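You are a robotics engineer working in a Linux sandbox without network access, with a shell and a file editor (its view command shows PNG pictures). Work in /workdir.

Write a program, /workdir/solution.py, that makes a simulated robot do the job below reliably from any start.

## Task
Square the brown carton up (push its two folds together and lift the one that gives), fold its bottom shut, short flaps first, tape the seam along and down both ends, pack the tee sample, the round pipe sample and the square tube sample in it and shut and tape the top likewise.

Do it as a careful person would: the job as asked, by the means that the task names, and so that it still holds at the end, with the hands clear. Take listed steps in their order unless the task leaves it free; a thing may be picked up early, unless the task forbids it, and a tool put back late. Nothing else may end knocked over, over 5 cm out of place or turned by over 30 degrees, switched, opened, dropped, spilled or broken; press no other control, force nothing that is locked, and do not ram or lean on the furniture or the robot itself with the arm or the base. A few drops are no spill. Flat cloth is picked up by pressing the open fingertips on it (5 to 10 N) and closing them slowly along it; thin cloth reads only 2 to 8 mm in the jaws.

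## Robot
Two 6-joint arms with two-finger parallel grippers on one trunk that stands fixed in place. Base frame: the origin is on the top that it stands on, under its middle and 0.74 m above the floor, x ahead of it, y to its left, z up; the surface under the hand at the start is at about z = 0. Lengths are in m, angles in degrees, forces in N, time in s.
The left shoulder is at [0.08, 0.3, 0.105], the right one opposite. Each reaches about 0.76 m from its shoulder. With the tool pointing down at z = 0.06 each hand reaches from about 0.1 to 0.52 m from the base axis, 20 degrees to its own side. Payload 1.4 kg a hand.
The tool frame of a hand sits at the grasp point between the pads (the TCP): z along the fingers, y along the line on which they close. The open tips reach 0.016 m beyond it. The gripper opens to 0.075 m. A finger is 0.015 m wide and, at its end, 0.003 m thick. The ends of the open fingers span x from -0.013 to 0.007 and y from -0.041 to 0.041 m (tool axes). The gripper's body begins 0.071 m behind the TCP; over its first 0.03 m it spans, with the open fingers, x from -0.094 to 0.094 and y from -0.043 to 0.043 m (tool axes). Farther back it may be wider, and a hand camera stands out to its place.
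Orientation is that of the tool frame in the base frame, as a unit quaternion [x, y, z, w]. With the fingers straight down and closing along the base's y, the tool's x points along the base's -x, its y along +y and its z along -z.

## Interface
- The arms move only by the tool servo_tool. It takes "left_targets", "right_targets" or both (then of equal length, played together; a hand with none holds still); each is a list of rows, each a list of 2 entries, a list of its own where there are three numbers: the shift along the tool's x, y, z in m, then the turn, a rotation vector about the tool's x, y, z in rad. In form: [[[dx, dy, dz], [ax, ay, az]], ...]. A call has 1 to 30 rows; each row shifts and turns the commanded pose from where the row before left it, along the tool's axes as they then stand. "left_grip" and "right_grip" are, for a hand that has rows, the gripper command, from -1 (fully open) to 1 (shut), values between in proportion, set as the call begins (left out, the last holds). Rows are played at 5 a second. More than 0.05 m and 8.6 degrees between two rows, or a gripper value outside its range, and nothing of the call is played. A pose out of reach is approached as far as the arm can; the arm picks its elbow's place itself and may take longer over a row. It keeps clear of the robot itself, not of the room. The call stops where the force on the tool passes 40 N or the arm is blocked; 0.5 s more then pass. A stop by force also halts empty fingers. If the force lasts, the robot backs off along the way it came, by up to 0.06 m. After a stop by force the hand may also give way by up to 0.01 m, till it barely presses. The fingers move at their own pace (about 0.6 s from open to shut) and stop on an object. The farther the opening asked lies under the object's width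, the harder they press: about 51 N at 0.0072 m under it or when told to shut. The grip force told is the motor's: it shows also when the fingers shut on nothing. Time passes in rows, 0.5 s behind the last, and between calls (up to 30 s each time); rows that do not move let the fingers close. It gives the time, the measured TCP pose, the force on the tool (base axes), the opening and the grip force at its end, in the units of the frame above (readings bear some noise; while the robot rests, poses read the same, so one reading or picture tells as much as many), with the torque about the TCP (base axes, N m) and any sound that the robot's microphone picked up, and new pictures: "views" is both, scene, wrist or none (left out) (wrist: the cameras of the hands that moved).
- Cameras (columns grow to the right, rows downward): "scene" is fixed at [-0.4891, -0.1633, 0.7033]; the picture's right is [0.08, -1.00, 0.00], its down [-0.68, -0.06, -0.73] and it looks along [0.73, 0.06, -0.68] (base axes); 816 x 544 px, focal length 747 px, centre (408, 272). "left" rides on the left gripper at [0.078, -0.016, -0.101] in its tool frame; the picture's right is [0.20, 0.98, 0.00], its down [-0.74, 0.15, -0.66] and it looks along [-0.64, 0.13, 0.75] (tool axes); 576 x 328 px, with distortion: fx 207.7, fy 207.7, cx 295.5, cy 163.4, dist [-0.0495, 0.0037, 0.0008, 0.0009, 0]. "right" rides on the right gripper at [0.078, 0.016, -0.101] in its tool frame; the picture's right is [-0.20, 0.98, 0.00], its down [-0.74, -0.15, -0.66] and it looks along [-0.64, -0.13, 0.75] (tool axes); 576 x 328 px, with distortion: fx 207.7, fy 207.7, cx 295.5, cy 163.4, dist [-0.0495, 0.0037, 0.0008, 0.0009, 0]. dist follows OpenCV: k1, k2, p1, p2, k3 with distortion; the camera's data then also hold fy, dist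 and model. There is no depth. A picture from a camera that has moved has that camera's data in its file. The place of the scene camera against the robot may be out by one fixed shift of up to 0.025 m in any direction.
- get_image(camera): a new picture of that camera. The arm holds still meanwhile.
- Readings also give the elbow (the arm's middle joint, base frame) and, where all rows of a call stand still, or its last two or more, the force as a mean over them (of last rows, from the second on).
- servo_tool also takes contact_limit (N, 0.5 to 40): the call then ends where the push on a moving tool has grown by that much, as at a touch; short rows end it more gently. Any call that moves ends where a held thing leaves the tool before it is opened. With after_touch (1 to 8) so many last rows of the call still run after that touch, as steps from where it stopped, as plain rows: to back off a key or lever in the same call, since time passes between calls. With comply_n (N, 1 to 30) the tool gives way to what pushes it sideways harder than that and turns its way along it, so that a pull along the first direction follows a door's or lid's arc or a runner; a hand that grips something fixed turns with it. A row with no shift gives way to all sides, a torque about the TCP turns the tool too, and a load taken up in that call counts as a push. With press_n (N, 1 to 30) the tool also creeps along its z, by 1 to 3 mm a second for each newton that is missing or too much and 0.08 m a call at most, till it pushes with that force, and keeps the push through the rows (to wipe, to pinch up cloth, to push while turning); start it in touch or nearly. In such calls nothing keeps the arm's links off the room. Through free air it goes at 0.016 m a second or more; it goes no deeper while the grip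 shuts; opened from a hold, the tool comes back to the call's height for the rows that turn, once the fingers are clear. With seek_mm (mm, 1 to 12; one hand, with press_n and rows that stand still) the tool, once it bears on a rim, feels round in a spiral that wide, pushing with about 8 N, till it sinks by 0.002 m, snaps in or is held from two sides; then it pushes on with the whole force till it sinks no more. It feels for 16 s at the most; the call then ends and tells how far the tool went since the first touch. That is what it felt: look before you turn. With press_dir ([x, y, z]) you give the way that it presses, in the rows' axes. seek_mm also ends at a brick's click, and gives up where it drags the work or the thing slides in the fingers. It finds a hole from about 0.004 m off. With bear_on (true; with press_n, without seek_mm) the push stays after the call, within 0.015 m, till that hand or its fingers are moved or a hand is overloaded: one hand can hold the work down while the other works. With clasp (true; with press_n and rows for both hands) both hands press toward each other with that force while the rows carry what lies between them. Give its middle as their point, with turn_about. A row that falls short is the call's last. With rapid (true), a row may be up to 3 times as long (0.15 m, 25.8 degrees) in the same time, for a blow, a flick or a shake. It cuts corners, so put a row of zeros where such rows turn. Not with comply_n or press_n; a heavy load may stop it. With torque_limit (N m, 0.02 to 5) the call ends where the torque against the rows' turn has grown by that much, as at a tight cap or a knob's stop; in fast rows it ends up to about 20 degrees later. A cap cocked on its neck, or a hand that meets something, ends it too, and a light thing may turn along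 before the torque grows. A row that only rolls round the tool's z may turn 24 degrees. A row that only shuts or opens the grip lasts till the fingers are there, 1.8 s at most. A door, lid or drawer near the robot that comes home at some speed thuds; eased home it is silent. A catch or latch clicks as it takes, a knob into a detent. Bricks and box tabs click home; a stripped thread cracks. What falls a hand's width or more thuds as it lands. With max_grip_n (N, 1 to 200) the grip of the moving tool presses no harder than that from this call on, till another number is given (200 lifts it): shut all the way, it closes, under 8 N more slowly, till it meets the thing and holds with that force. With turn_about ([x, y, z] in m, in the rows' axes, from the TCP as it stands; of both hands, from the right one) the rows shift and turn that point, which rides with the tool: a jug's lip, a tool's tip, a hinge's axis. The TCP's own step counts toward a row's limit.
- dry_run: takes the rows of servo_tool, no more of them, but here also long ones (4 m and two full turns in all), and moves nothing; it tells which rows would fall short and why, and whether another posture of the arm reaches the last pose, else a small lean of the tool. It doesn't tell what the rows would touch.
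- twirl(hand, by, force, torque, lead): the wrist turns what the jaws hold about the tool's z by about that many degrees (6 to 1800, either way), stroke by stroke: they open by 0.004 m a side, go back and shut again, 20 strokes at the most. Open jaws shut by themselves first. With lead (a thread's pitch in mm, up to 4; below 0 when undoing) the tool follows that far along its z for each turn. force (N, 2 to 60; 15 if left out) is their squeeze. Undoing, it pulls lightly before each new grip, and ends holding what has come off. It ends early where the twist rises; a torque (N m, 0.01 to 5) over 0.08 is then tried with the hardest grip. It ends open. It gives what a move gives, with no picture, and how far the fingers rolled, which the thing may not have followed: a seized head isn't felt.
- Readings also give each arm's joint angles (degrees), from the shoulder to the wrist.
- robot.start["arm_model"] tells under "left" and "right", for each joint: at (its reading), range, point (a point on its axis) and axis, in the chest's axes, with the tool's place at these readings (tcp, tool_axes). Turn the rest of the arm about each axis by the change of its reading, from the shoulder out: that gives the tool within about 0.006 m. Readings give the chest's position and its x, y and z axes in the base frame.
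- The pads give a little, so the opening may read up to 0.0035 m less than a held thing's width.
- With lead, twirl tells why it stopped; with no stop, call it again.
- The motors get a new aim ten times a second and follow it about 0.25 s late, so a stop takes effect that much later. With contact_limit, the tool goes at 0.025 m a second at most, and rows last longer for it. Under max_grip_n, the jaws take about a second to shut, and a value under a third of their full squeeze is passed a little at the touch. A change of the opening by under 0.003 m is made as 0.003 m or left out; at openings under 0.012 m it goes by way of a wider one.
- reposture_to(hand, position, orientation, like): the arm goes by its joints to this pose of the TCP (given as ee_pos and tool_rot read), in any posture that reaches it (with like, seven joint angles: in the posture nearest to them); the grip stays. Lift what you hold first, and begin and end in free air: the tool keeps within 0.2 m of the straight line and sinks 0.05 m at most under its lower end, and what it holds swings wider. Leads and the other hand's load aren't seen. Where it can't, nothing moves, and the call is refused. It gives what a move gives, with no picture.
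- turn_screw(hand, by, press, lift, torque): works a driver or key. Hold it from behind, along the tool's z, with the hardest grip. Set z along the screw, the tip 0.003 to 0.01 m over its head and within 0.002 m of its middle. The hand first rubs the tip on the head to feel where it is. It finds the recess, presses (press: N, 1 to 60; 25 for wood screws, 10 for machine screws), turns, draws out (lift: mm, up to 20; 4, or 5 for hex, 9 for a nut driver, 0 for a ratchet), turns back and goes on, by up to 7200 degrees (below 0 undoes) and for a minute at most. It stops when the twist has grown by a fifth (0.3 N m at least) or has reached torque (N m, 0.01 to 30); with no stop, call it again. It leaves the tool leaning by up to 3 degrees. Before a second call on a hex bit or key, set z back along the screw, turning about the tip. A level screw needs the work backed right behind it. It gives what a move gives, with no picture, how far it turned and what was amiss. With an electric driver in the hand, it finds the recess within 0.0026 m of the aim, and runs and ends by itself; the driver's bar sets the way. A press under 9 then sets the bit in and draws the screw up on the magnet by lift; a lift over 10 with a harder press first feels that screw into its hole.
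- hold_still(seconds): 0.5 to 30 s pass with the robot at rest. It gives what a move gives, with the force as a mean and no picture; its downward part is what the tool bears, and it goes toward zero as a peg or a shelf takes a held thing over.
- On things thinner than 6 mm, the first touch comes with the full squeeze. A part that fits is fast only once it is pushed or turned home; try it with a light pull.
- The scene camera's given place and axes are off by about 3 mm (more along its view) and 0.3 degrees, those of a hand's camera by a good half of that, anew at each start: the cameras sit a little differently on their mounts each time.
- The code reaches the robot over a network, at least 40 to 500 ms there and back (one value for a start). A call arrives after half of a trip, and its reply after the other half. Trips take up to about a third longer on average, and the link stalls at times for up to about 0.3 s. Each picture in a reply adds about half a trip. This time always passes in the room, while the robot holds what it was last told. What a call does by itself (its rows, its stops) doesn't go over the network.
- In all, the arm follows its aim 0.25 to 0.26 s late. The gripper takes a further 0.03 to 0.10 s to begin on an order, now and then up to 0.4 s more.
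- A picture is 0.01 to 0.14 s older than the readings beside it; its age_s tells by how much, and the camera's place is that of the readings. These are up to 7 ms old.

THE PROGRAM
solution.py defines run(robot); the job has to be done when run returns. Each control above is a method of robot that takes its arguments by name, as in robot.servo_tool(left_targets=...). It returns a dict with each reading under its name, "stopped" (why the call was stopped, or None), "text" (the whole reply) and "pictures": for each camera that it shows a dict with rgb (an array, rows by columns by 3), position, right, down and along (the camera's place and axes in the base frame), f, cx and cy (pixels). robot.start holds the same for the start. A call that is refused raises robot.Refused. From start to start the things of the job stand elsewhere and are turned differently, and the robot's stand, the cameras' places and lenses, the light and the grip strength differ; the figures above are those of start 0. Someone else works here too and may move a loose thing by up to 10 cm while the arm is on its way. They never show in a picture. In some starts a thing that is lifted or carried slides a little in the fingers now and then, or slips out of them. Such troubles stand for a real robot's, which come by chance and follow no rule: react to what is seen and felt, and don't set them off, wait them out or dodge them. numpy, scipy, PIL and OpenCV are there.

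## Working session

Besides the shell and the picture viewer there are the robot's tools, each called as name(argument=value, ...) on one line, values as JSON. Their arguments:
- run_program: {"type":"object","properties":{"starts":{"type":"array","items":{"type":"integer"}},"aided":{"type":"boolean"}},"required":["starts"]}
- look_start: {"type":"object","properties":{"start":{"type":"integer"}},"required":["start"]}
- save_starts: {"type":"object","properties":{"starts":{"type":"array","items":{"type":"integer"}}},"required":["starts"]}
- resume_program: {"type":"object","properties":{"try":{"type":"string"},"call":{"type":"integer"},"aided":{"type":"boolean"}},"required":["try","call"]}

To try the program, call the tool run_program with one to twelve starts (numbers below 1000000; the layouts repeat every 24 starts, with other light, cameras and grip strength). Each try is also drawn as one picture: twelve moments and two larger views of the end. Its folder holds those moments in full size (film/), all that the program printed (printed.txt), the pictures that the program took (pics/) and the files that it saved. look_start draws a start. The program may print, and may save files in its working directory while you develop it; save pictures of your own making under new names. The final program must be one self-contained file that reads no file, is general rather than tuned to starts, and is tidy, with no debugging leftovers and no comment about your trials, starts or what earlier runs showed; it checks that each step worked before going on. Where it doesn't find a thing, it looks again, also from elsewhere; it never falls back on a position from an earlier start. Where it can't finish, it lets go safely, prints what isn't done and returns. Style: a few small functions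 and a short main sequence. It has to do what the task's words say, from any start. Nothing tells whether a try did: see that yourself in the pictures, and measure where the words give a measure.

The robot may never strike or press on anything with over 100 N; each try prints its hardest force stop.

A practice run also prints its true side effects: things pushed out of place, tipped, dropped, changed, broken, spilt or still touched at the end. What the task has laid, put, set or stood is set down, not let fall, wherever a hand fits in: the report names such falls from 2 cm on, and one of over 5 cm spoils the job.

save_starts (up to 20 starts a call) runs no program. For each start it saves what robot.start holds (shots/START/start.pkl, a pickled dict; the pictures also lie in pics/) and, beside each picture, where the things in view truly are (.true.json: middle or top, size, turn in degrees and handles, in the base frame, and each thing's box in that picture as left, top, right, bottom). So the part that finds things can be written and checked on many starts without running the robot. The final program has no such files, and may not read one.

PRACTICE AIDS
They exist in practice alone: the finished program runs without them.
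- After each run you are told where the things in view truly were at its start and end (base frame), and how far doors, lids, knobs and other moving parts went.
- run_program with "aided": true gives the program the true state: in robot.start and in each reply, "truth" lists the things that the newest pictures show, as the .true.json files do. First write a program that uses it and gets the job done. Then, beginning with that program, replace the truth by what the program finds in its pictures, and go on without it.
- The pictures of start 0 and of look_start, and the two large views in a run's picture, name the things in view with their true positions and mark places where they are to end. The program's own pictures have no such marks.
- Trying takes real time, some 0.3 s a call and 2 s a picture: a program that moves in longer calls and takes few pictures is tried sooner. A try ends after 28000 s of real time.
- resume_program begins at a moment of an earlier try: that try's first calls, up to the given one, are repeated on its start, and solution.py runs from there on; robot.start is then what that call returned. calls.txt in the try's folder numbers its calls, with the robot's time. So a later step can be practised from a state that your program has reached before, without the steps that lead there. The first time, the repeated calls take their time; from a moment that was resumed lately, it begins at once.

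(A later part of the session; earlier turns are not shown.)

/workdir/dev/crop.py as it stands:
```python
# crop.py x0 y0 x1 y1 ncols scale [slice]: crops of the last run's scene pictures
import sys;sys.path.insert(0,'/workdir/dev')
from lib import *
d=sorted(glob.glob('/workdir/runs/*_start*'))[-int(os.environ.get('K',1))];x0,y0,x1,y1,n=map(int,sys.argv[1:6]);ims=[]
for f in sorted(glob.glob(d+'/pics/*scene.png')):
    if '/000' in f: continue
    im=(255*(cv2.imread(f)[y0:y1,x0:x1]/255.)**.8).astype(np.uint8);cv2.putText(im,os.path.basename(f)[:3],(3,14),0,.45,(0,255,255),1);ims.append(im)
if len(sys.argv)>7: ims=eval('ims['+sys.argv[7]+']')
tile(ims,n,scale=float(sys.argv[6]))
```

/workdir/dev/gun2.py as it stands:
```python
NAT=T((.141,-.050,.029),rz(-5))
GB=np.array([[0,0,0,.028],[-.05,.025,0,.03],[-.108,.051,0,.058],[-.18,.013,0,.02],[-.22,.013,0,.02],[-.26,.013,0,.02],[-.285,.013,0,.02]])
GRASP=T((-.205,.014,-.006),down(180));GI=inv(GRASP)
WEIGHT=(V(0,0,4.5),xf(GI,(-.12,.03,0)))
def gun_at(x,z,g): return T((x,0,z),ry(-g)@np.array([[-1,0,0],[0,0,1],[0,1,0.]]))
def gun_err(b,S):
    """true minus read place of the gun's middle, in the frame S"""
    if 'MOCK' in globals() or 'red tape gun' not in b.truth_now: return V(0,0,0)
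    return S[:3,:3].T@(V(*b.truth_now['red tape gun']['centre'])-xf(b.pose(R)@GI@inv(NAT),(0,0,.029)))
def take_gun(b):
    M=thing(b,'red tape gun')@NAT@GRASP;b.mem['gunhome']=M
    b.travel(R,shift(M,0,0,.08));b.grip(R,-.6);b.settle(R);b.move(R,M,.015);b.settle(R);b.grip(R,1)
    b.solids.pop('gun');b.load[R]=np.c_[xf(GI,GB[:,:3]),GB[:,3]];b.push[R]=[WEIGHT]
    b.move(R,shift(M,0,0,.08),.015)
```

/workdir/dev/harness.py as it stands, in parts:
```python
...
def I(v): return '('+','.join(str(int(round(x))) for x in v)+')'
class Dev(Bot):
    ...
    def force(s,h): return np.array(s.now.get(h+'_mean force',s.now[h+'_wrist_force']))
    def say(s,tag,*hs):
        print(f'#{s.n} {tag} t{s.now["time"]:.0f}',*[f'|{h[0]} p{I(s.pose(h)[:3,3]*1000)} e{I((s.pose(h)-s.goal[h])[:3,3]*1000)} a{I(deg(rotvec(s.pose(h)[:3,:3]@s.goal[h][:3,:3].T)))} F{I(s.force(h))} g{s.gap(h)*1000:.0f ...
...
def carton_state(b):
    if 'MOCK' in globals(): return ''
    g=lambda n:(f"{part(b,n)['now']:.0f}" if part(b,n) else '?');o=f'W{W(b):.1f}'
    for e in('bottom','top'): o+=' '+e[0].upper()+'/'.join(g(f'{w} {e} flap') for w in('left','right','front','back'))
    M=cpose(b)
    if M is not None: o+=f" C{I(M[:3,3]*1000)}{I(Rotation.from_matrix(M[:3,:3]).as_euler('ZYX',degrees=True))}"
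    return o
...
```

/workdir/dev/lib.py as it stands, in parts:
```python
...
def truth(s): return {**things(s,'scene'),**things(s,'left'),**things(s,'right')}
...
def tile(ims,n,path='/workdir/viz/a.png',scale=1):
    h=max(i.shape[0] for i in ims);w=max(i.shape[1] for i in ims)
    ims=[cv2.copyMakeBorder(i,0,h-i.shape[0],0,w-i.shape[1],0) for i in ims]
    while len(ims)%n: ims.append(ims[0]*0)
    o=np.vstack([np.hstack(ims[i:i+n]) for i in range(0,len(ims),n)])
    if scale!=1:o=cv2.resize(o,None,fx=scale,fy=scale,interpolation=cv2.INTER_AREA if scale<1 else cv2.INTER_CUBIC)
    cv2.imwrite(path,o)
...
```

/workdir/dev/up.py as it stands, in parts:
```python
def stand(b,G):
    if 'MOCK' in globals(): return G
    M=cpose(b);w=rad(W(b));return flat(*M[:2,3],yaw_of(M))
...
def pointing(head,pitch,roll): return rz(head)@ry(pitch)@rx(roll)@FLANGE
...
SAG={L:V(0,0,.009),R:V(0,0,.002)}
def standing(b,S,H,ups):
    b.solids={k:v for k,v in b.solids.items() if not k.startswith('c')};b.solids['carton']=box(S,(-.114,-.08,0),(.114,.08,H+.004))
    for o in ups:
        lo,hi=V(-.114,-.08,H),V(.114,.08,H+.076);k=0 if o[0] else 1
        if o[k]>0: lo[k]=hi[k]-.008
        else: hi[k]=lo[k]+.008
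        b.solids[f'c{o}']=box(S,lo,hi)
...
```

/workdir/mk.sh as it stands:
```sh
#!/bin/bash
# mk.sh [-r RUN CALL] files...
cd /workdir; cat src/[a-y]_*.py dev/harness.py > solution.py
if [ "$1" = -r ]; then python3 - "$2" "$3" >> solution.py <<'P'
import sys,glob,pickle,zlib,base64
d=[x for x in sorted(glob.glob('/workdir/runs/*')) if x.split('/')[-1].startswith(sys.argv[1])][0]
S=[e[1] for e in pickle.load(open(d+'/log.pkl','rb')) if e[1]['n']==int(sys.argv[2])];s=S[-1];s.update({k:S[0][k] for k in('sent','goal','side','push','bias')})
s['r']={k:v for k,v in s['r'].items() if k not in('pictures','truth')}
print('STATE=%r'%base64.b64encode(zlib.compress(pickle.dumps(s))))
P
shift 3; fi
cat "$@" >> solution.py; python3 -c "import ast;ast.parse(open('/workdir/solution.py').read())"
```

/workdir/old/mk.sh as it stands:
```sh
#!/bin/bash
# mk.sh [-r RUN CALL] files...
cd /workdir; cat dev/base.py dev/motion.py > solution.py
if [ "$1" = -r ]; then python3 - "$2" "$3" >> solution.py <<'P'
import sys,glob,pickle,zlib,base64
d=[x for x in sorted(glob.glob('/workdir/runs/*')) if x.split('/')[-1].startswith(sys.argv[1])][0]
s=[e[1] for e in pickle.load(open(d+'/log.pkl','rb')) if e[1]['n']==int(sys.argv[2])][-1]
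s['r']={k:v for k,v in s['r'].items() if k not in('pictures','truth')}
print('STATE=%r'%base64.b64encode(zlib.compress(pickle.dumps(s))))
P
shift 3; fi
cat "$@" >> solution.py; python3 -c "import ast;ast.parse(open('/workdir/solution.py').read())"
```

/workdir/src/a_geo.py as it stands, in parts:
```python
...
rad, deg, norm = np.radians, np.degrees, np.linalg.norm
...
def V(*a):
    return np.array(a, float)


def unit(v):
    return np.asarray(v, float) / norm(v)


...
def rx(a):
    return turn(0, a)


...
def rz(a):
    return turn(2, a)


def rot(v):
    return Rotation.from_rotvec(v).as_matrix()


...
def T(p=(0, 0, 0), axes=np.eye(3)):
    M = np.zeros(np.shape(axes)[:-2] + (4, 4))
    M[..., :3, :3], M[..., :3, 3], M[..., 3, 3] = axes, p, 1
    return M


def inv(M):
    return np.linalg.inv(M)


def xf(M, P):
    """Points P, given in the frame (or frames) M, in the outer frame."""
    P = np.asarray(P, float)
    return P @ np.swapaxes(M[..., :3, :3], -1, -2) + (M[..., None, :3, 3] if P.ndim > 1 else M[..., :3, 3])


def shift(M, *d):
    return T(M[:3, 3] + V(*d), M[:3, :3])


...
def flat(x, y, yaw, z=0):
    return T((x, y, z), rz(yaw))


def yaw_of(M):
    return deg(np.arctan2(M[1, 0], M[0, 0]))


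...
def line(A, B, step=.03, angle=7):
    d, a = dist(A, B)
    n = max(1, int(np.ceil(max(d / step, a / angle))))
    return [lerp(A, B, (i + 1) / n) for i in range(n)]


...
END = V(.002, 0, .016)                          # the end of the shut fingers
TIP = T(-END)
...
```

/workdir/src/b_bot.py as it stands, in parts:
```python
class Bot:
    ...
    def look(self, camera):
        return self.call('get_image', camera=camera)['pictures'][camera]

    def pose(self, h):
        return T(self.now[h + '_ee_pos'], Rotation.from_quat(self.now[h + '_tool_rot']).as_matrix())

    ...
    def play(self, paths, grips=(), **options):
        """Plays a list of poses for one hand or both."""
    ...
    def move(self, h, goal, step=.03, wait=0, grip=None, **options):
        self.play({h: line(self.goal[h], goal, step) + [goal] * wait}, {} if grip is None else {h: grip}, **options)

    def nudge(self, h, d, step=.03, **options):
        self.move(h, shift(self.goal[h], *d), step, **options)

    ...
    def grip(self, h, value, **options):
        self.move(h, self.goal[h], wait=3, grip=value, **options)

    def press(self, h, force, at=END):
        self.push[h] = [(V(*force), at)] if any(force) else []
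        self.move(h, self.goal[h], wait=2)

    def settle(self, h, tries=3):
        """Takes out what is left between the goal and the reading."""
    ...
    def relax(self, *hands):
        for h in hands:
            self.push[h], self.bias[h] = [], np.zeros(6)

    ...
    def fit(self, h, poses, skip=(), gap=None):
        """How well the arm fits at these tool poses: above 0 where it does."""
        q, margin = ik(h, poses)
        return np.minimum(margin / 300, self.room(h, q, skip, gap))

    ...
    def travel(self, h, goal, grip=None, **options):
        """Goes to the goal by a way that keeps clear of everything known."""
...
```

```bash
cd /workdir
cat runs/058*/printed.txt | grep -v '^\s*$' | cut -c1-250; ls runs/058*/ runs/058*/film runs/058*/pics; python3 - <<'E'
import sys;sys.path.insert(0,'/workdir/dev')
from lib import *
for k,t in truth(12).items(): print(k,{a:b for a,b in t.items() if a not in('name','box')})
E
```

```text
['(-67,46,14,77,-14,-14)', '(-67,35,49,53,-14,-14)', '(-53,30,49,59,19,20)']
#300 hold t538 |l p(296,-185,198) e(-1,4,-5) a(1,1,0) F(1,-2,20) g42 W87.4 B90/90/90/90 T1/?/2/-0 C(308,-198,126)(-48,0,-90)
#305 near ro(-144,-2,-45) t549 |r p(418,-324,340) e(2,-4,6) a(-1,-2,-1) F(5,-7,-1) g22 W87.4 B90/90/90/90 T1/?/2/0 C(308,-198,126)(-48,0,-90)
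   >>#306 ['heard: rip']
#306 press ro(-141,-1,-47) t550 |r p(416,-324,338) e(3,-6,4) a(-1,-2,-2) F(8,-7,1) g22 W87.4 B90/90/90/90 T1/?/2/0 C(308,-198,126)(-48,0,-90)
   >>#307 ['heard: rip']
#307 up ro(-141,-2,-17) t552 |r p(415,-322,368) e(2,-4,4) a(-1,-2,-1) F(1,-6,-10) g22 W87.4 B90/90/90/90 T1/?/2/0 C(309,-198,126)(-48,0,-90)
   >>#308 ['heard: rip']
#308 up ro(-86,5,1) t553 |r p(398,-300,381) e(-10,12,-4) a(4,6,3) F(0,-1,-10) g22 W87.4 B90/90/90/90 T1/?/2/0 C(308,-198,126)(-48,0,-90)
#309 up ro(-89,4,17) t555 |r p(390,-293,400) e(-11,11,-1) a(3,4,3) F(-2,-3,-10) g22 W87.4 B90/90/90/90 T1/?/2/0 C(309,-198,126)(-48,0,-90)
#310 over ro(-57,6,15) t557 |r p(365,-266,398) e(-12,12,-4) a(4,5,3) F(2,-5,0) g22 W87.4 B90/90/90/90 T1/?/2/0 C(309,-198,126)(-48,0,-90)
   >>#311 ['heard: snap, rip']
#311 top ro(-28,12,-2) t558 |r p(355,-256,379) e(-11,11,-21) a(7,10,3) F(1,-5,8) g22 W87.4 B90/90/90/90 T1/?/2/0 C(309,-198,126)(-48,0,-90)
#312 free t561 |l p(340,-132,222) e(8,0,-6) a(1,0,3) F(-4,5,-6) g0 W87.4 B91/91/90/90 T1/?/3/-1 C(307,-199,126)(-48,0,-90)
#317 side t566 |l p(328,-128,199) e(-3,4,-4) a(0,1,0) F(4,-5,17) g0 W87.4 B90/91/90/90 T1/?/3/-1 C(307,-199,126)(-48,0,-90)
   >>#318 ['heard: rip, rip']
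#318 top ro(10,2,7) t570 |r p(286,-183,394) e(-13,11,-2) a(4,4,3) F(2,-5,12) g22 W87.4 B90/91/90/90 T1/?/2/-0 C(308,-198,126)(-48,0,-90)
   >>#319 ['heard: rip, rip']
#319 top ro(66,-12,14) t574 |r p(222,-110,393) e(-9,9,9) a(6,2,4) F(3,-4,8) g22 W87.4 B90/91/90/90 T1/?/2/-0 C(308,-198,126)(-48,0,-90)
   >>#320 ['heard: rip, rip']
#320 top ro(150,-7,-24) t579 |r p(138,-16,339) e(-10,13,-10) a(10,8,3) F(4,0,0) g22 W87.4 B90/90/90/90 T1/?/2/0 C(308,-198,126)(-48,0,-90)
#321 edge ro(156,-9,-18) t580 |r p(121,3,333) e(-9,12,-8) a(8,6,3) F(4,-4,-8) g22 W87.4 B90/90/90/90 T1/?/2/0 C(308,-198,126)(-48,0,-90)
#322 corner ro(139,-1,-11) t582 |r p(121,3,327) e(1,1,-5) a(4,4,0) F(3,0,-1) g22 W87.4 B90/90/90/90 T1/?/2/0 C(309,-197,126)(-48,0,-90)
#323 down ro(122,7,-13) t583 |r p(124,-3,316) e(6,-7,-3) a(1,2,-2) F(2,3,0) g22 W87.4 B90/90/90/90 T1/?/2/0 C(309,-197,126)(-48,0,-90)
#324 down ro(122,8,-62) t586 |r p(124,-2,265) e(6,-6,-4) a(1,1,-2) F(1,1,1) g22 W87.4 B90/90/90/90 T1/?/2/0 C(309,-197,126)(-48,0,-90)
   >>#325 ['heard: snap']
#325 tilt ro(129,-2,-55) t589 |r p(161,-43,315) e(0,0,1) a(1,0,0) F(-8,3,-6) g22 W87.5 B90/90/90/90 T1/?/1/0 C(309,-197,126)(-48,0,-90)
#326 tilt ro(140,-9,-43) t591 |r p(187,-75,341) e(-1,-2,16) a(4,-1,1) F(-8,4,-3) g22 W87.5 B90/90/90/90 T1/?/1/1 C(309,-197,126)(-48,0,-90)
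#327 tilt ro(142,-16,-34) t593 |r p(212,-104,353) e(-1,-4,28) a(6,-2,-1) F(-6,7,-1) g22 W87.5 B90/90/90/90 T1/?/1/1 C(309,-197,126)(-48,0,-90)
#328 pull ro(151,-24,-35) t594 |r p(212,-108,350) e(-4,-4,43) a(9,-3,0) F(-7,4,10) g22 W87.5 B90/90/90/90 T1/?/1/1 C(309,-197,126)(-48,0,-90)
#329 off ro(195,-15,-55) t596 |r p(188,-74,331) e(-6,4,24) a(7,0,2) F(2,-1,2) g22 W87.5 B90/90/90/90 T1/?/1/1 C(309,-197,126)(-48,0,-90)
END call 329
runs/058_start12/:
calls.txt
film
film.png
log.pkl
pics
printed.txt
solution.py

runs/058_start12/film:
00_474s.png
01_500s.png
02_527s.png
03_527s.png
04_555s.png
05_558s.png
06_558s.png
07_574s.png
08_586s.png
09_593s.png
10_597s.png
11_597s.png

runs/058_start12/pics:
356_scene.json
356_scene.png
375_scene.json
375_scene.png
377_scene.json
377_scene.png
385_scene.json
385_scene.png
390_scene.json
390_scene.png
393_scene.json
393_scene.png
395_scene.json
395_scene.png
tee sample {'centre': [0.763, -0.298, 0.018], 'size': [0.08, 0.048, 0.036], 'yaw': 95.0, 'tilt': 0, 'foot_top_z': [0.0, 0.036]}
brown carton inside {'top': [0.145, -0.155, 0.079], 'size': [0.208, 0.138], 'yaw': -72.0}
round pipe sample {'centre': [0.749, -0.124, 0.019], 'size': [0.048, 0.048, 0.038], 'yaw': 77.0, 'tilt': 0, 'foot_top_z': [0.0, 0.038]}
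square tube sample {'centre': [0.68, -0.454, 0.015], 'size': [0.09, 0.03, 0.03], 'yaw': -110.0, 'tilt': 0, 'foot_top_z': [0.0, 0.03]}
brown carton back top flap {'centre': [0.318, -0.257, 0.011], 'handles': [[0.346, -0.248, 0.011]], 'moves': 'turns', 'axis': [-0.3, 0.95, 0.0], 'pivot': [0.282, -0.269, 0.011], 'now': 0.0, 'shut_open': [90.0, 0.0]}
brown carton back wall {'centre': [0.233, -0.284, 0.011], 'moves': 'turns', 'axis': [-0.95, -0.3, 0.0], 'pivot': [0.267, -0.389, 0.009], 'now': 178.0, 'shut_open': [90.0, 0.0]}
red tape gun {'centre': [0.471, -0.48, 0.029], 'size': [0.307, 0.125, 0.058], 'yaw': 50.0, 'tilt': 0, 'foot_top_z': [0.0, 0.058], 'handles': [[0.424, -0.563, 0.029]]}
leaflet {'centre': [0.466, 0.017, 0.133], 'size': [0.42, 0.193, 0.265], 'yaw': -43.0, 'tilt': 0, 'foot_top_z': [0.0, 0.265]}
brown carton front top flap {'centre': [0.273, -0.114, 0.002], 'handles': [[0.301, -0.105, 0.002]], 'moves': 'turns', 'axis': [0.3, -0.95, 0.0], 'pivot': [0.236, -0.126, 0.002], 'now': 0.0, 'shut_open': [90.0, 0.0]}
brown carton back bottom flap {'centre': [0.149, -0.311, 0.011], 'handles': [[0.131, -0.354, 0.011]], 'moves': 'turns', 'axis': [0.3, -0.95, 0.0], 'pivot': [0.185, -0.299, 0.011], 'now': 0.0, 'shut_open': [90.0, 0.0]}
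brown carton left top flap {'centre': [0.258, -0.082, 0.008], 'handles': [[0.287, -0.073, 0.008]], 'moves': 'turns', 'axis': [-0.3, 0.95, -0.03], 'pivot': [0.222, -0.094, 0.008], 'now': 0.0, 'shut_open': [90.0, 0.0]}
brown carton left wall {'centre': [0.177, -0.108, 0.008], 'moves': 'turns', 'axis': [-0.95, -0.3, 0.0], 'pivot': [0.2, -0.179, 0.009], 'now': 2.0, 'shut_open': [90.0, 0.0]}
brown carton front bottom flap {'centre': [0.103, -0.168, 0.002], 'handles': [[0.064, -0.143, 0.002]], 'moves': 'turns', 'axis': [-0.3, 0.95, 0.0], 'pivot': [0.14, -0.157, 0.002], 'now': 0.0, 'shut_open': [90.0, 0.0]}
brown carton left bottom flap {'centre': [0.096, -0.133, 0.008], 'handles': [[0.075, -0.165, 0.009]], 'moves': 'turns', 'axis': [0.3, -0.95, 0.03], 'pivot': [0.133, -0.122, 0.008], 'now': 0.0, 'shut_open': [90.0, 0.0]}
```

View /workdir/start0/pics/000_scene.png

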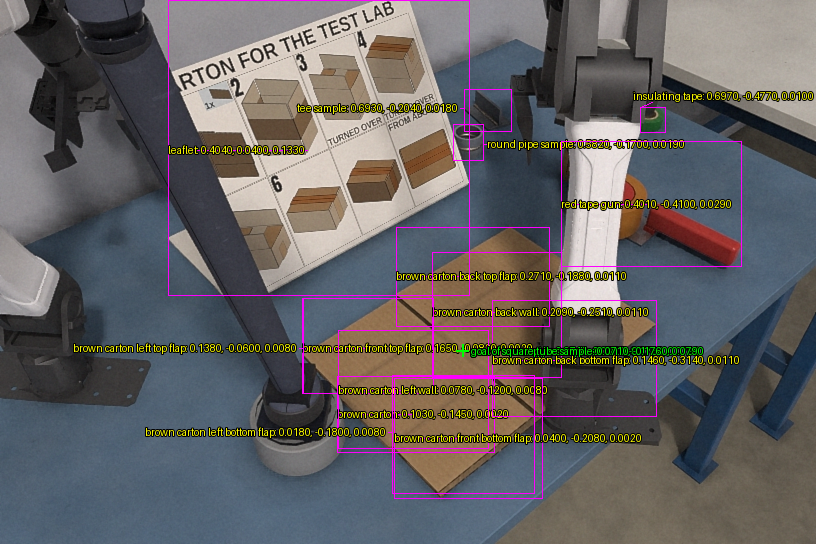

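```bash
cd /workdir && python3 dev/crop.py 330 20 700 330 3 1.5; ls runs/02[89]*/pics runs/030*/pics runs/057*/pics | head -80
```

```text
runs/028_start12/pics:
043_right.json
043_right.png
043_scene.json
043_scene.png
051_right.json
051_right.png
051_scene.json
051_scene.png
054_right.json
054_right.png
054_scene.json
054_scene.png
057_right.json
057_right.png
057_scene.json
057_scene.png
058_left.json
058_left.png
062_right.json
062_right.png
062_scene.json
062_scene.png
063_left.json
063_left.png

runs/029_start12/pics:
063_left.json
063_left.png
067_left.json
067_left.png

runs/030_start12/pics:
068_left.json
068_left.png
083_left.json
083_left.png
087_left.json
087_left.png
102_left.json
102_left.png
105_left.json
105_left.png
117_left.json
117_left.png
121_left.json
121_left.png

runs/057_start12/pics:
359_scene.json
359_scene.png
364_scene.json
364_scene.png
369_scene.json
369_scene.png
371_scene.json
371_scene.png
375_right.json
375_right.png
375_scene.json
375_scene.png
```

View /workdir/viz/a.png

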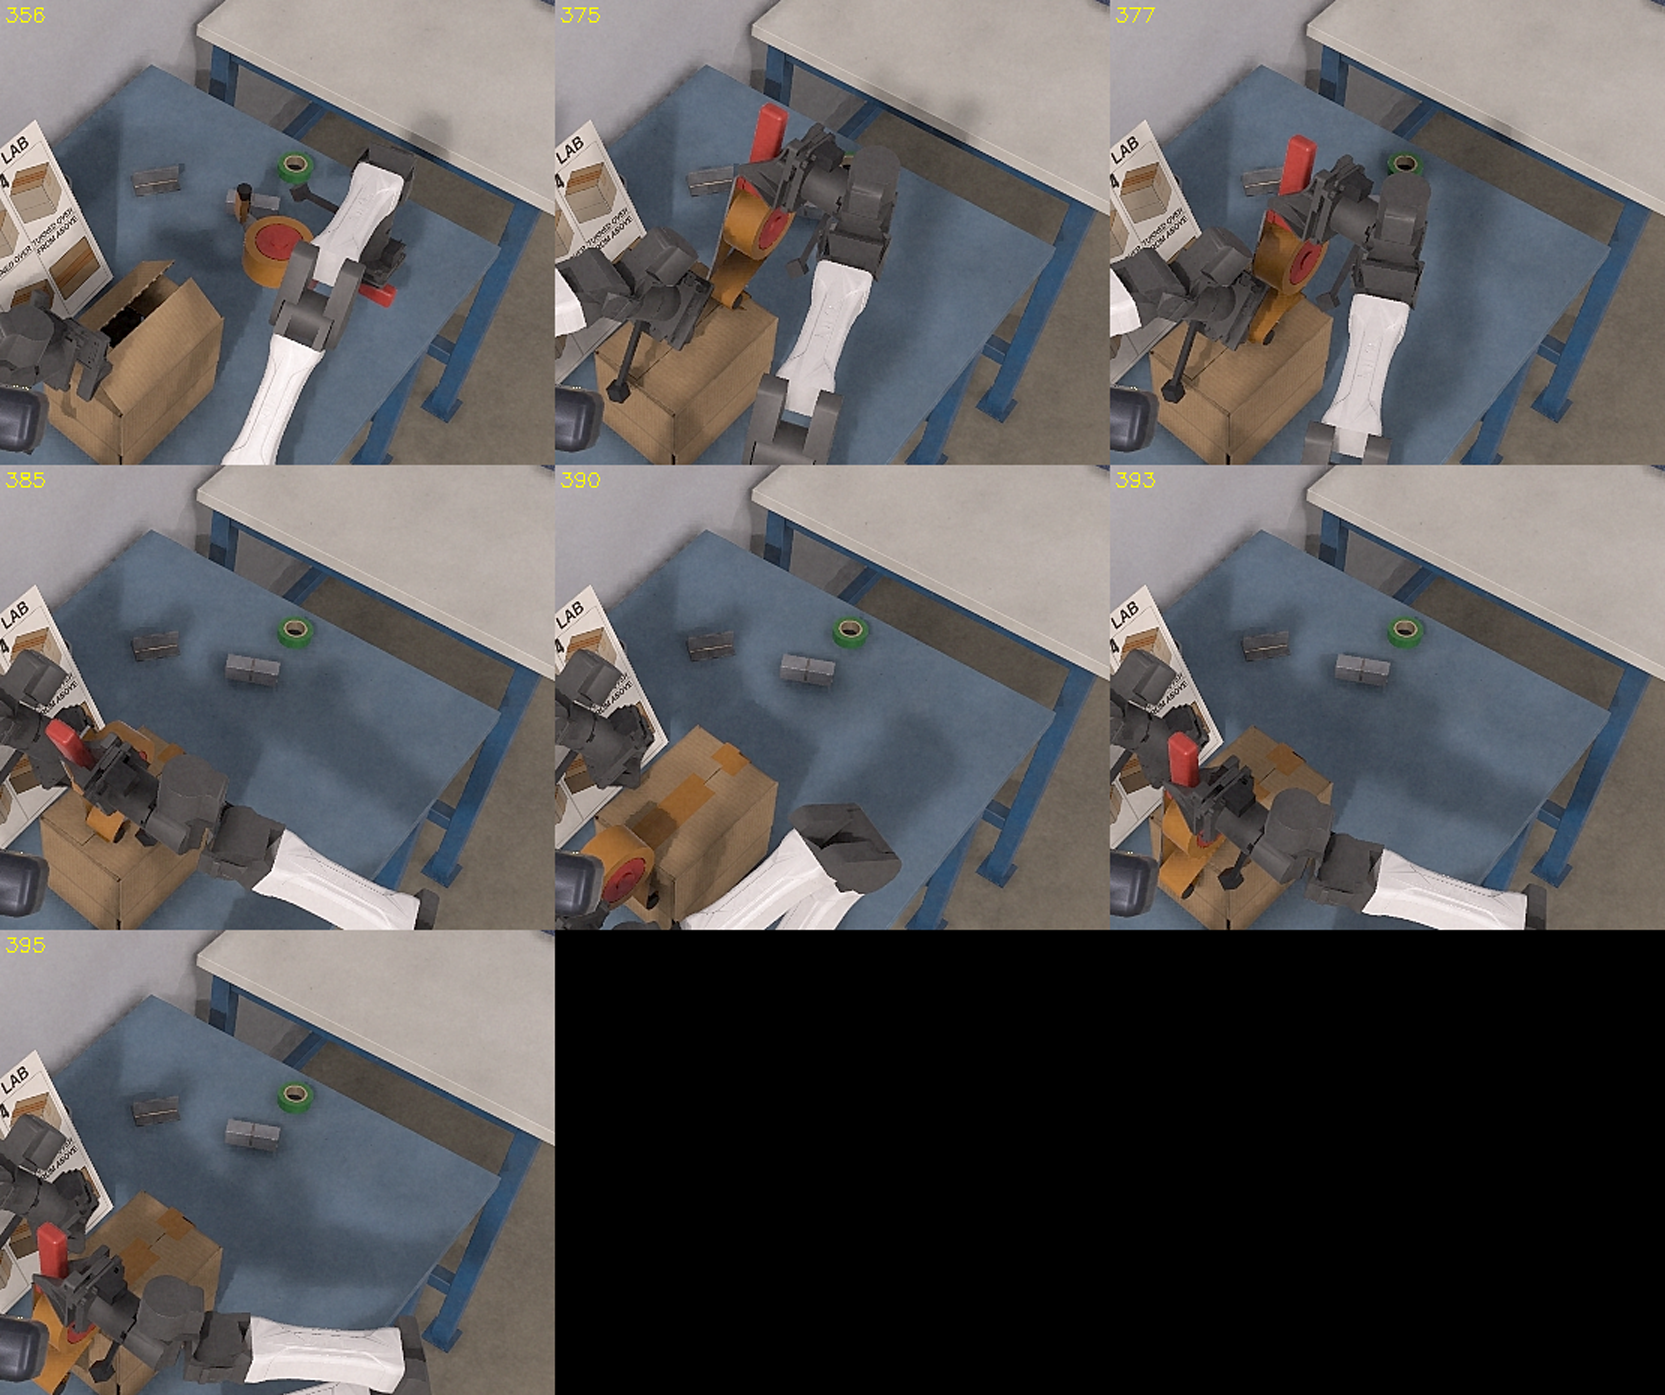

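```bash
cd /workdir && python3 - <<'E'
import sys;sys.path.insert(0,'/workdir/dev')
from lib import *
ims=[cv2.imread(f) for f in ['runs/028_start12/pics/043_right.png','runs/030_start12/pics/083_left.png','runs/030_start12/pics/105_left.png','runs/030_start12/pics/121_left.png','runs/057_start12/pics/375_right.png','shots/3/pics/000_right.png']]
tile([(255*(i/255.)**.7).astype(np.uint8) for i in ims],2,scale=1.4)
E
```

```text
(no output)
```

View /workdir/viz/a.png

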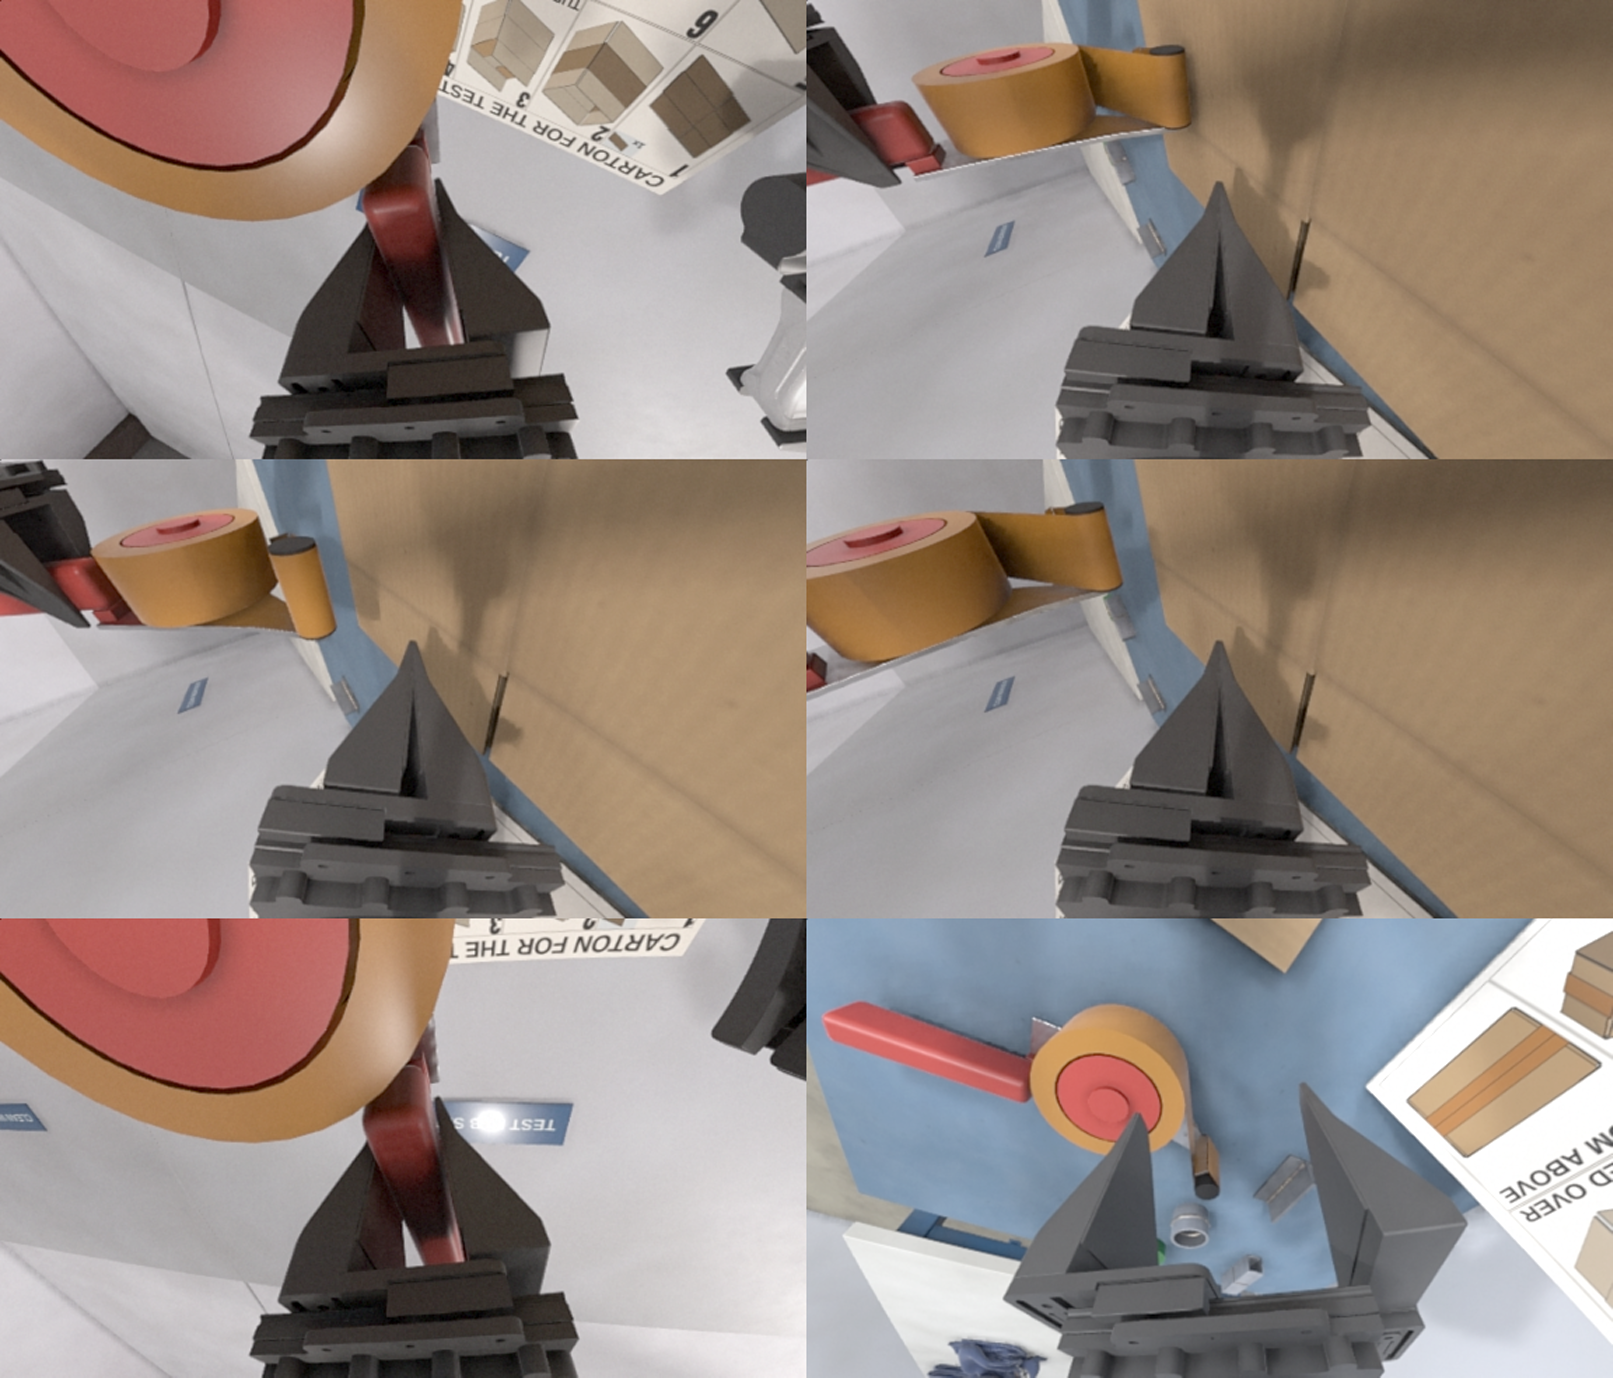

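```bash
cd /workdir && python3 - <<'E'
import sys;sys.path.insert(0,'/workdir/dev')
from lib import *
ims=[cv2.imread(f) for f in sorted(glob.glob('runs/058_start12/film/*'))[-4:]]
print([i.shape for i in ims])
tile([(255*(i/255.)**.7).astype(np.uint8) for i in ims],2,scale=1.2)
E
```

```text
[(400, 640, 3), (400, 640, 3), (400, 640, 3), (400, 640, 3)]
```

View /workdir/viz/a.png

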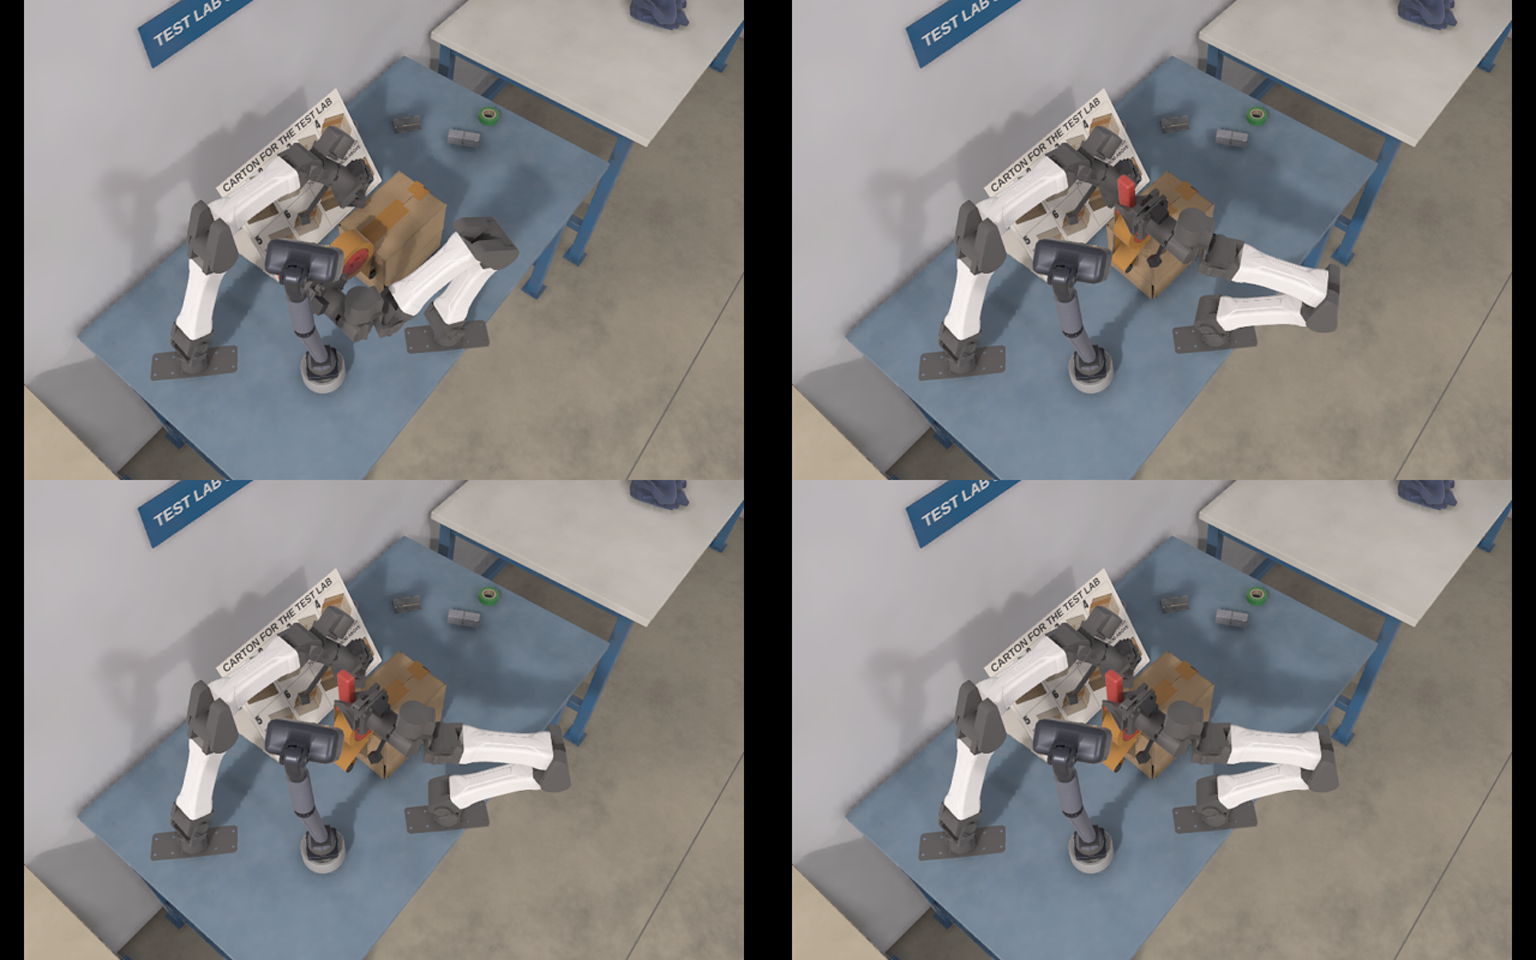

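```bash
cd /workdir && cat > dev/p30.py <<'E'
def job(b):
    H=.177
    b.look('scene');S=stand(b,flat(.308,-.198,-48));standing(b,S,H+.045,[]);y=yaw_of(S);Q=S@T((0,0,H+.0025),rz(180));t=Q[:3,0]
    corr=Q[:3,:3]@V(.003,.008,.002);SG=-4
    def g(x,z,a): M=shift(Q@gun_at(x,z,a)@GRASP,*corr);return T(M[:3,3],rot(t*rad(SG))@M[:3,:3])
    lt=lambda x,yy,z,A:T(xf(S,(x,yy,H+.0025+z))+SAG[L]+Z*.002,A)@TIP
    A1=pointing(y,45,0);A2=pointing(y-33,45,0)
    b.relax(L);b.move(L,lt(-.085,0,.07,pointing(y,30,0)));b.move(L,lt(-.03,0,.065,pointing(y,36,0)),grip=-.9);b.settle(L);b.move(L,lt(-.02,0,.04,pointing(y,40,0)),.01)
    for z,F,gr in((.025,4,-.6),(.01,10,-.3),(0,15,-.1),(0,19,-.1)):
        b.push[L]=[(V(0,0,-F),END)];b.play({L:line(b.goal[L],lt(-.02,0,z,A1),.004)},{L:gr})
    b.say('hold',L);standing(b,S,H,[])
    b.travel(R,g(-.16,-.06,94));b.settle(R);RO=GI[:3,3]
    def ro():
        N=inv(Q)@shift(b.pose(R),*-corr);return (T(N[:3,3],rx(-SG)@N[:3,:3])@GI)[:3,3]
    def go(x,z,a,F,tag,**kw):
        b.push[R]=[WEIGHT,(t*F[0]-Z*F[1],RO)];b.play({R:line(b.goal[R],g(x,z,a),.006,3)},**kw)
        print(f'#{b.n} {tag} {I((x*1000,z*1000,a))}{F} ro{I(ro()*1000)} err{I(gun_err(b,Q)*1000)} F{I(Q[:3,:3].T@b.force(R))}',carton_state(b)[-30:]);return ro()
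    go(-.135,-.06,94,(0,0),'near');go(-.1265,-.06,94,(3.5,0),'press');x0=go(-.1265,-.018,92,(3,-1),'up')[0]
    for z in np.arange(-.014,.02,.004):
        if go(-.1265,z,90,(2.5,0),'up')[0]>x0+.014: break
    top=z+.006
    go(-.10,top,80,(0,7),'top');go(-.07,top,65,(0,9),'top',views='scene')
    b.relax(L);b.play({L:line(b.goal[L],lt(-.02,0,.025,A1),.01)+line(lt(-.02,0,.025,A1),lt(-.025,.058,.025,A2))},{L:1});b.say('free',L);b.settle(L)
    b.move(L,lt(-.025,.058,0,A2),.008);b.press(L,(0,0,-17));b.say('side',L)
    go(-.02,top,58,(0,8),'top');go(.03,top,50,(0,7),'top');z0=go(.075,top,42,(0,4),'top')[2]
    for x in np.arange(.083,.15,.008):
        p=go(x,top,40,(0,3),'edge')
        if p[2]<z0-.006: break
    x=p[0]-.005
    go(x,top-.015,38,(-3,0),'corner');go(x,top-.025,38,(-4,0),'wall');go(x,top-.05,38,(-4,0),'down');go(x,top-.072,38,(-4,0),'down',views='scene')
    for a in(46,54,62,70):
        go(x,top-.072,a,(-4,0),'tilt')
        if 'snap' in b.now['text']: break
    go(x+.025,top-.072,a,(0,0),'off');go(x+.025,.05,60,(0,0),'off');b.relax(L);b.nudge(L,(0,0,.04))
    b.travel(R,shift(b.mem['gunhome'],0,0,.08));b.move(R,shift(b.mem['gunhome'],0,0,.012),.015);b.push[R]=[];b.move(R,b.mem['gunhome'],.004);b.grip(R,-.6);b.load[R]=np.zeros((0,4));b.nudge(R,(0,0,.08))
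    b.travel(L,T(xf(S,(-.2,0,.24)),pointing(y,10,0))@TIP,grip=-1);b.look('scene');b.look('left');b.say('end');print(b.truth['red tape gun'])
    b.travel(R,T(xf(S,(.17,0,.2)),pointing(y+60,60,0))@TIP);b.look('right')
E
./mk.sh -r 056 289 dev/up.py dev/gun2.py dev/p30.py && python3 dev/mock.py 12
```

```text
TROUBLE no free way for the right hand ['job:557', 'travel:405']
END call 348
```

```bash
cd /workdir && cat >> dev/up.py <<'E'
def viewpose(b,h,target,way,d=.2,gap=0):
    G=np.array(np.meshgrid(np.arange(-180,180,15),np.arange(-10,90,10),np.arange(-180,180,20))).reshape(3,-1);A=pointing(*G);k=.016 if h==R else -.016
    ray=A@unit((-.42,-k*8,.9));M=T(target-ray*d-A@V(.078,k,-.101),A);c=ray@unit(way);M=M[c>.7];c=c[c>.7]
    f=b.fit(h,M,gap=gap);i=(np.minimum(f,.03)+.03*c).argmax();print('view',round(f[i],3),round(c[i],2));return M[i]
E
sed -i "s/b.travel(R,T(xf(S,(.17,0,.2)),pointing(y+60,60,0))@TIP);b.look('right')/b.travel(R,viewpose(b,R,xf(S,(.114,0,.15)),-S[:3,0]-Z*.7,.22),grip=1);b.look('right')/; s/b.travel(L,T(xf(S,(-.2,0,.24)),pointing(y,10,0))@TIP,grip=-1)/b.travel(L,viewpose(b,L,xf(S,(-.114,0,.15)),S[:3,0]-Z*.5,.22))/" dev/p30.py; ./mk.sh -r 056 289 dev/up.py dev/gun2.py dev/p30.py && python3 dev/mock.py 12
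```

```text
TROUBLE no free way for the right hand ['job:561', 'travel:405']
END call 348
```

```bash
cd /workdir && sed -n 561p solution.py | cut -c1-150; python3 dev/mock.py 12 v | tail -8
```

```text
    b.travel(R,shift(b.mem['gunhome'],0,0,.08));b.move(R,shift(b.mem['gunhome'],0,0,.012),.015);b.push[R]=[];b.move(R,b.mem['gunhome'],.004);b.grip(R,
#342 tilt (144,-48,46)(-4, 0) ro(103,9,-21) err(0,0,0) F(10,3,-8) 
#343 tilt (144,-48,54)(-4, 0) ro(98,10,-25) err(0,0,0) F(10,3,-8) 
#344 tilt (144,-48,62)(-4, 0) ro(95,11,-31) err(0,0,0) F(10,3,-8) 
#345 tilt (144,-48,70)(-4, 0) ro(95,11,-37) err(0,0,0) F(10,3,-8) 
#346 off (169,-48,70)(0, 0) ro(168,-5,-36) err(0,0,0) F(10,3,-8) 
#347 off (169,50,60)(0, 0) ro(159,-1,61) err(0,0,0) F(10,3,-8) 
TROUBLE no free way for the right hand ['job:561', 'travel:405']
END call 348
```

```bash
cd /workdir && sed -i "s/b.relax(L);b.nudge(L,(0,0,.04))/b.relax(L);b.nudge(L,(0,0,.04));b.travel(L,fk(L,V(-45,-25,110,55,0,0)));go(x,.06,80,(0,0),'up')/" dev/p30.py; ./mk.sh -r 056 289 dev/up.py dev/gun2.py dev/p30.py && python3 dev/mock.py 12
```

```text
view 0.059 1.0
{'name': 'red tape gun', 'centre': [0.476, -0.484, 0.107], 'size': [0.307, 0.125, 0.058], 'yaw': 46.0, 'tilt': 0, 'foot_top_z': [0.077, 0.136], 'handles': [[0.424, -0.563, 0.107]]}
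view 0.002 0.86
END call 361
```

resume_program(try="056_start12", call=289, aided=true)

```text
start 12: the program ran to its end; ended at 563 s after 25 calls; force stops 0; side effects: lab carton back bottom is still touched; lab carton front bottom is still touched; lab tape gun is still touched; picture: runs/059_start12/film.png
truly, at the start (base frame, m): tee sample middle [0.763, -0.298, 0.018], turned 95.0 degrees; brown carton inside top [0.145, -0.155, 0.079], turned -72.0 degrees; round pipe sample middle [0.749, -0.124, 0.019], turned 77.0 degrees; square tube sample middle [0.68, -0.454, 0.015], turned -110.0 degrees; brown carton back top flap middle [0.318, -0.257, 0.011], turned to 0.0 degrees (shut 90.0, open 0.0); brown carton back wall middle [0.233, -0.284, 0.011], turned to 178.0 degrees (shut 90.0, open 0.0); red tape gun middle [0.471, -0.48, 0.029], turned 50.0 degrees; leaflet middle [0.466, 0.017, 0.133], turned -43.0 degrees; brown carton front top flap middle [0.273, -0.114, 0.002], turned to 0.0 degrees (shut 90.0, open 0.0); brown carton back bottom flap middle [0.149, -0.311, 0.011], turned to 0.0 degrees (shut 90.0, open 0.0); brown carton left top flap middle [0.258, -0.082, 0.008], turned to 0.0 degrees (shut 90.0, open 0.0); brown carton left wall middle [0.177, -0.108, 0.008], turned to 2.0 degrees (shut 90.0, open 0.0); brown carton front bottom flap middle [0.103, -0.168, 0.002], turned to 0.0 degrees (shut 90.0, open 0.0); brown carton left bottom flap middle [0.096, -0.133, 0.008], turned to 0.0 degrees (shut 90.0, open 0.0)
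truly, at the end (base frame, m): brown carton middle [0.249, -0.245, 0.126], turned -48.0 degrees; tee sample middle [0.763, -0.298, 0.018], turned 95.0 degrees; brown carton inside top [0.307, -0.194, 0.171], turned -48.0 degrees; round pipe sample middle [0.749, -0.124, 0.019], turned 77.0 degrees; square tube sample middle [0.68, -0.454, 0.015], turned -110.0 degrees; brown carton left bottom flap middle [0.259, -0.143, 0.173], turned to 90.1 degrees (shut 90.0, open 0.0); brown carton back bottom flap middle [0.34, -0.173, 0.177], turned to 90.3 degrees (shut 90.0, open 0.0); brown carton front bottom flap middle [0.278, -0.22, 0.177], turned to 90.3 degrees (shut 90.0, open 0.0); red tape gun middle [0.326, -0.235, 0.34], turned -46.0 degrees; brown carton left wall middle [0.235, -0.113, 0.126], turned to 87.4 degrees (shut 90.0, open 0.0); brown carton back wall middle [0.368, -0.148, 0.126], turned to 92.6 degrees (shut 90.0, open 0.0); brown carton right bottom flap middle [0.359, -0.251, 0.173], turned to 90.0 degrees (shut 90.0, open 0.0); brown carton right wall middle [0.383, -0.28, 0.126], turned to 87.4 degrees (shut 90.0, open 0.0); brown carton left top flap middle [0.235, -0.113, 0.041], turned to 1.0 degrees (shut 90.0, open 0.0); brown carton front top flap middle [0.25, -0.244, 0.038], turned to 1.6 degrees (shut 90.0, open 0.0); leaflet middle [0.475, 0.018, 0.133], turned -45.0 degrees
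truly, parts that move: brown carton back top flap turns from 90 (shut) to 0 (open) degrees: 0 at the start, -0.2 to 0.9 on the way, 0.4 at the end; brown carton back wall turns from 90 (shut) to 0 (open) degrees: 178 at the start, 92.6 to 178 on the way, 92.6 at the end; brown carton front top flap turns from 90 (shut) to 0 (open) degrees: 0 at the start, 0 to 2.2 on the way, 1.6 at the end; brown carton back bottom flap turns from 90 (shut) to 0 (open) degrees: 0 at the start, 0 to 90.3 on the way, 90.3 at the end; brown carton left top flap turns from 90 (shut) to 0 (open) degrees: 0 at the start, 0 to 1 on the way, 1 at the end; brown carton left wall turns from 90 (shut) to 0 (open) degrees: 2 at the start, 2 to 87.4 on the way, 87.4 at the end; brown carton front bottom flap turns from 90 (shut) to 0 (open) degrees: 0 at the start, 0 to 90.3 on the way, 90.3 at the end; brown carton left bottom flap turns from 90 (shut) to 0 (open) degrees: 0 at the start, 0 to 90.1 on the way, 90.1 at the end
```

```bash
cd /workdir && cat runs/059*/printed.txt | grep -v '^\s*$' | cut -c1-250; python3 dev/crop.py 330 20 700 330 3 1.3
```

```text
#300 hold t537 |l p(283,-171,198) e(-4,6,-5) a(1,1,0) F(0,-2,23) g42 W87.4 B90/90/90/90 T1/?/2/-0 C(308,-197,126)(-48,0,-90)
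#306 near (-135,-60,94)(0, 0) ro(-145,-2,-54) err(-3,-3,0) F(-7,0,0) 2/0 C(309,-197,126)(-48,0,-90)
   >>#307 ['heard: rip']
#307 press (-126,-60,94)(3.5, 0) ro(-141,-1,-56) err(-6,-3,0) F(-11,1,0) 2/0 C(309,-197,126)(-48,0,-90)
   >>#308 ['heard: rip']
#308 up (-126,-18,92)(3, -1) ro(-142,-2,-11) err(-4,-2,-2) F(-6,3,-8) 2/0 C(309,-197,126)(-48,0,-90)
#309 up (-126,-14,90)(2.5, 0) ro(-142,-3,-6) err(-3,-2,-1) F(-5,3,-7) 2/0 C(309,-197,126)(-48,0,-90)
#310 up (-126,-10,90)(2.5, 0) ro(-141,-3,-4) err(-4,-2,-1) F(-3,4,-8) 2/0 C(309,-197,126)(-48,0,-90)
#311 up (-126,-6,90)(2.5, 0) ro(-137,-2,1) err(-3,-2,-1) F(-1,4,-7) 2/0 C(309,-197,126)(-48,0,-90)
#312 up (-126,-2,90)(2.5, 0) ro(-128,-3,5) err(-3,-3,-1) F(0,3,-6) 2/0 C(309,-197,126)(-48,0,-90)
   >>#313 ['heard: rip, rip']
#313 top (-100,4,80)(0, 7) ro(-100,-2,10) err(-1,0,-3) F(-4,1,5) 2/0 C(309,-197,126)(-48,0,-90)
   >>#314 ['right hand out of reach, approached as far as the arm can: row 14 (row 14: the arm would meet the other arm; short by 0.003 m and 1.0 degrees)', 'heard: rip']
TROUBLE stopped: None ['job:548', 'go:542', 'play:439']
END call 314
```

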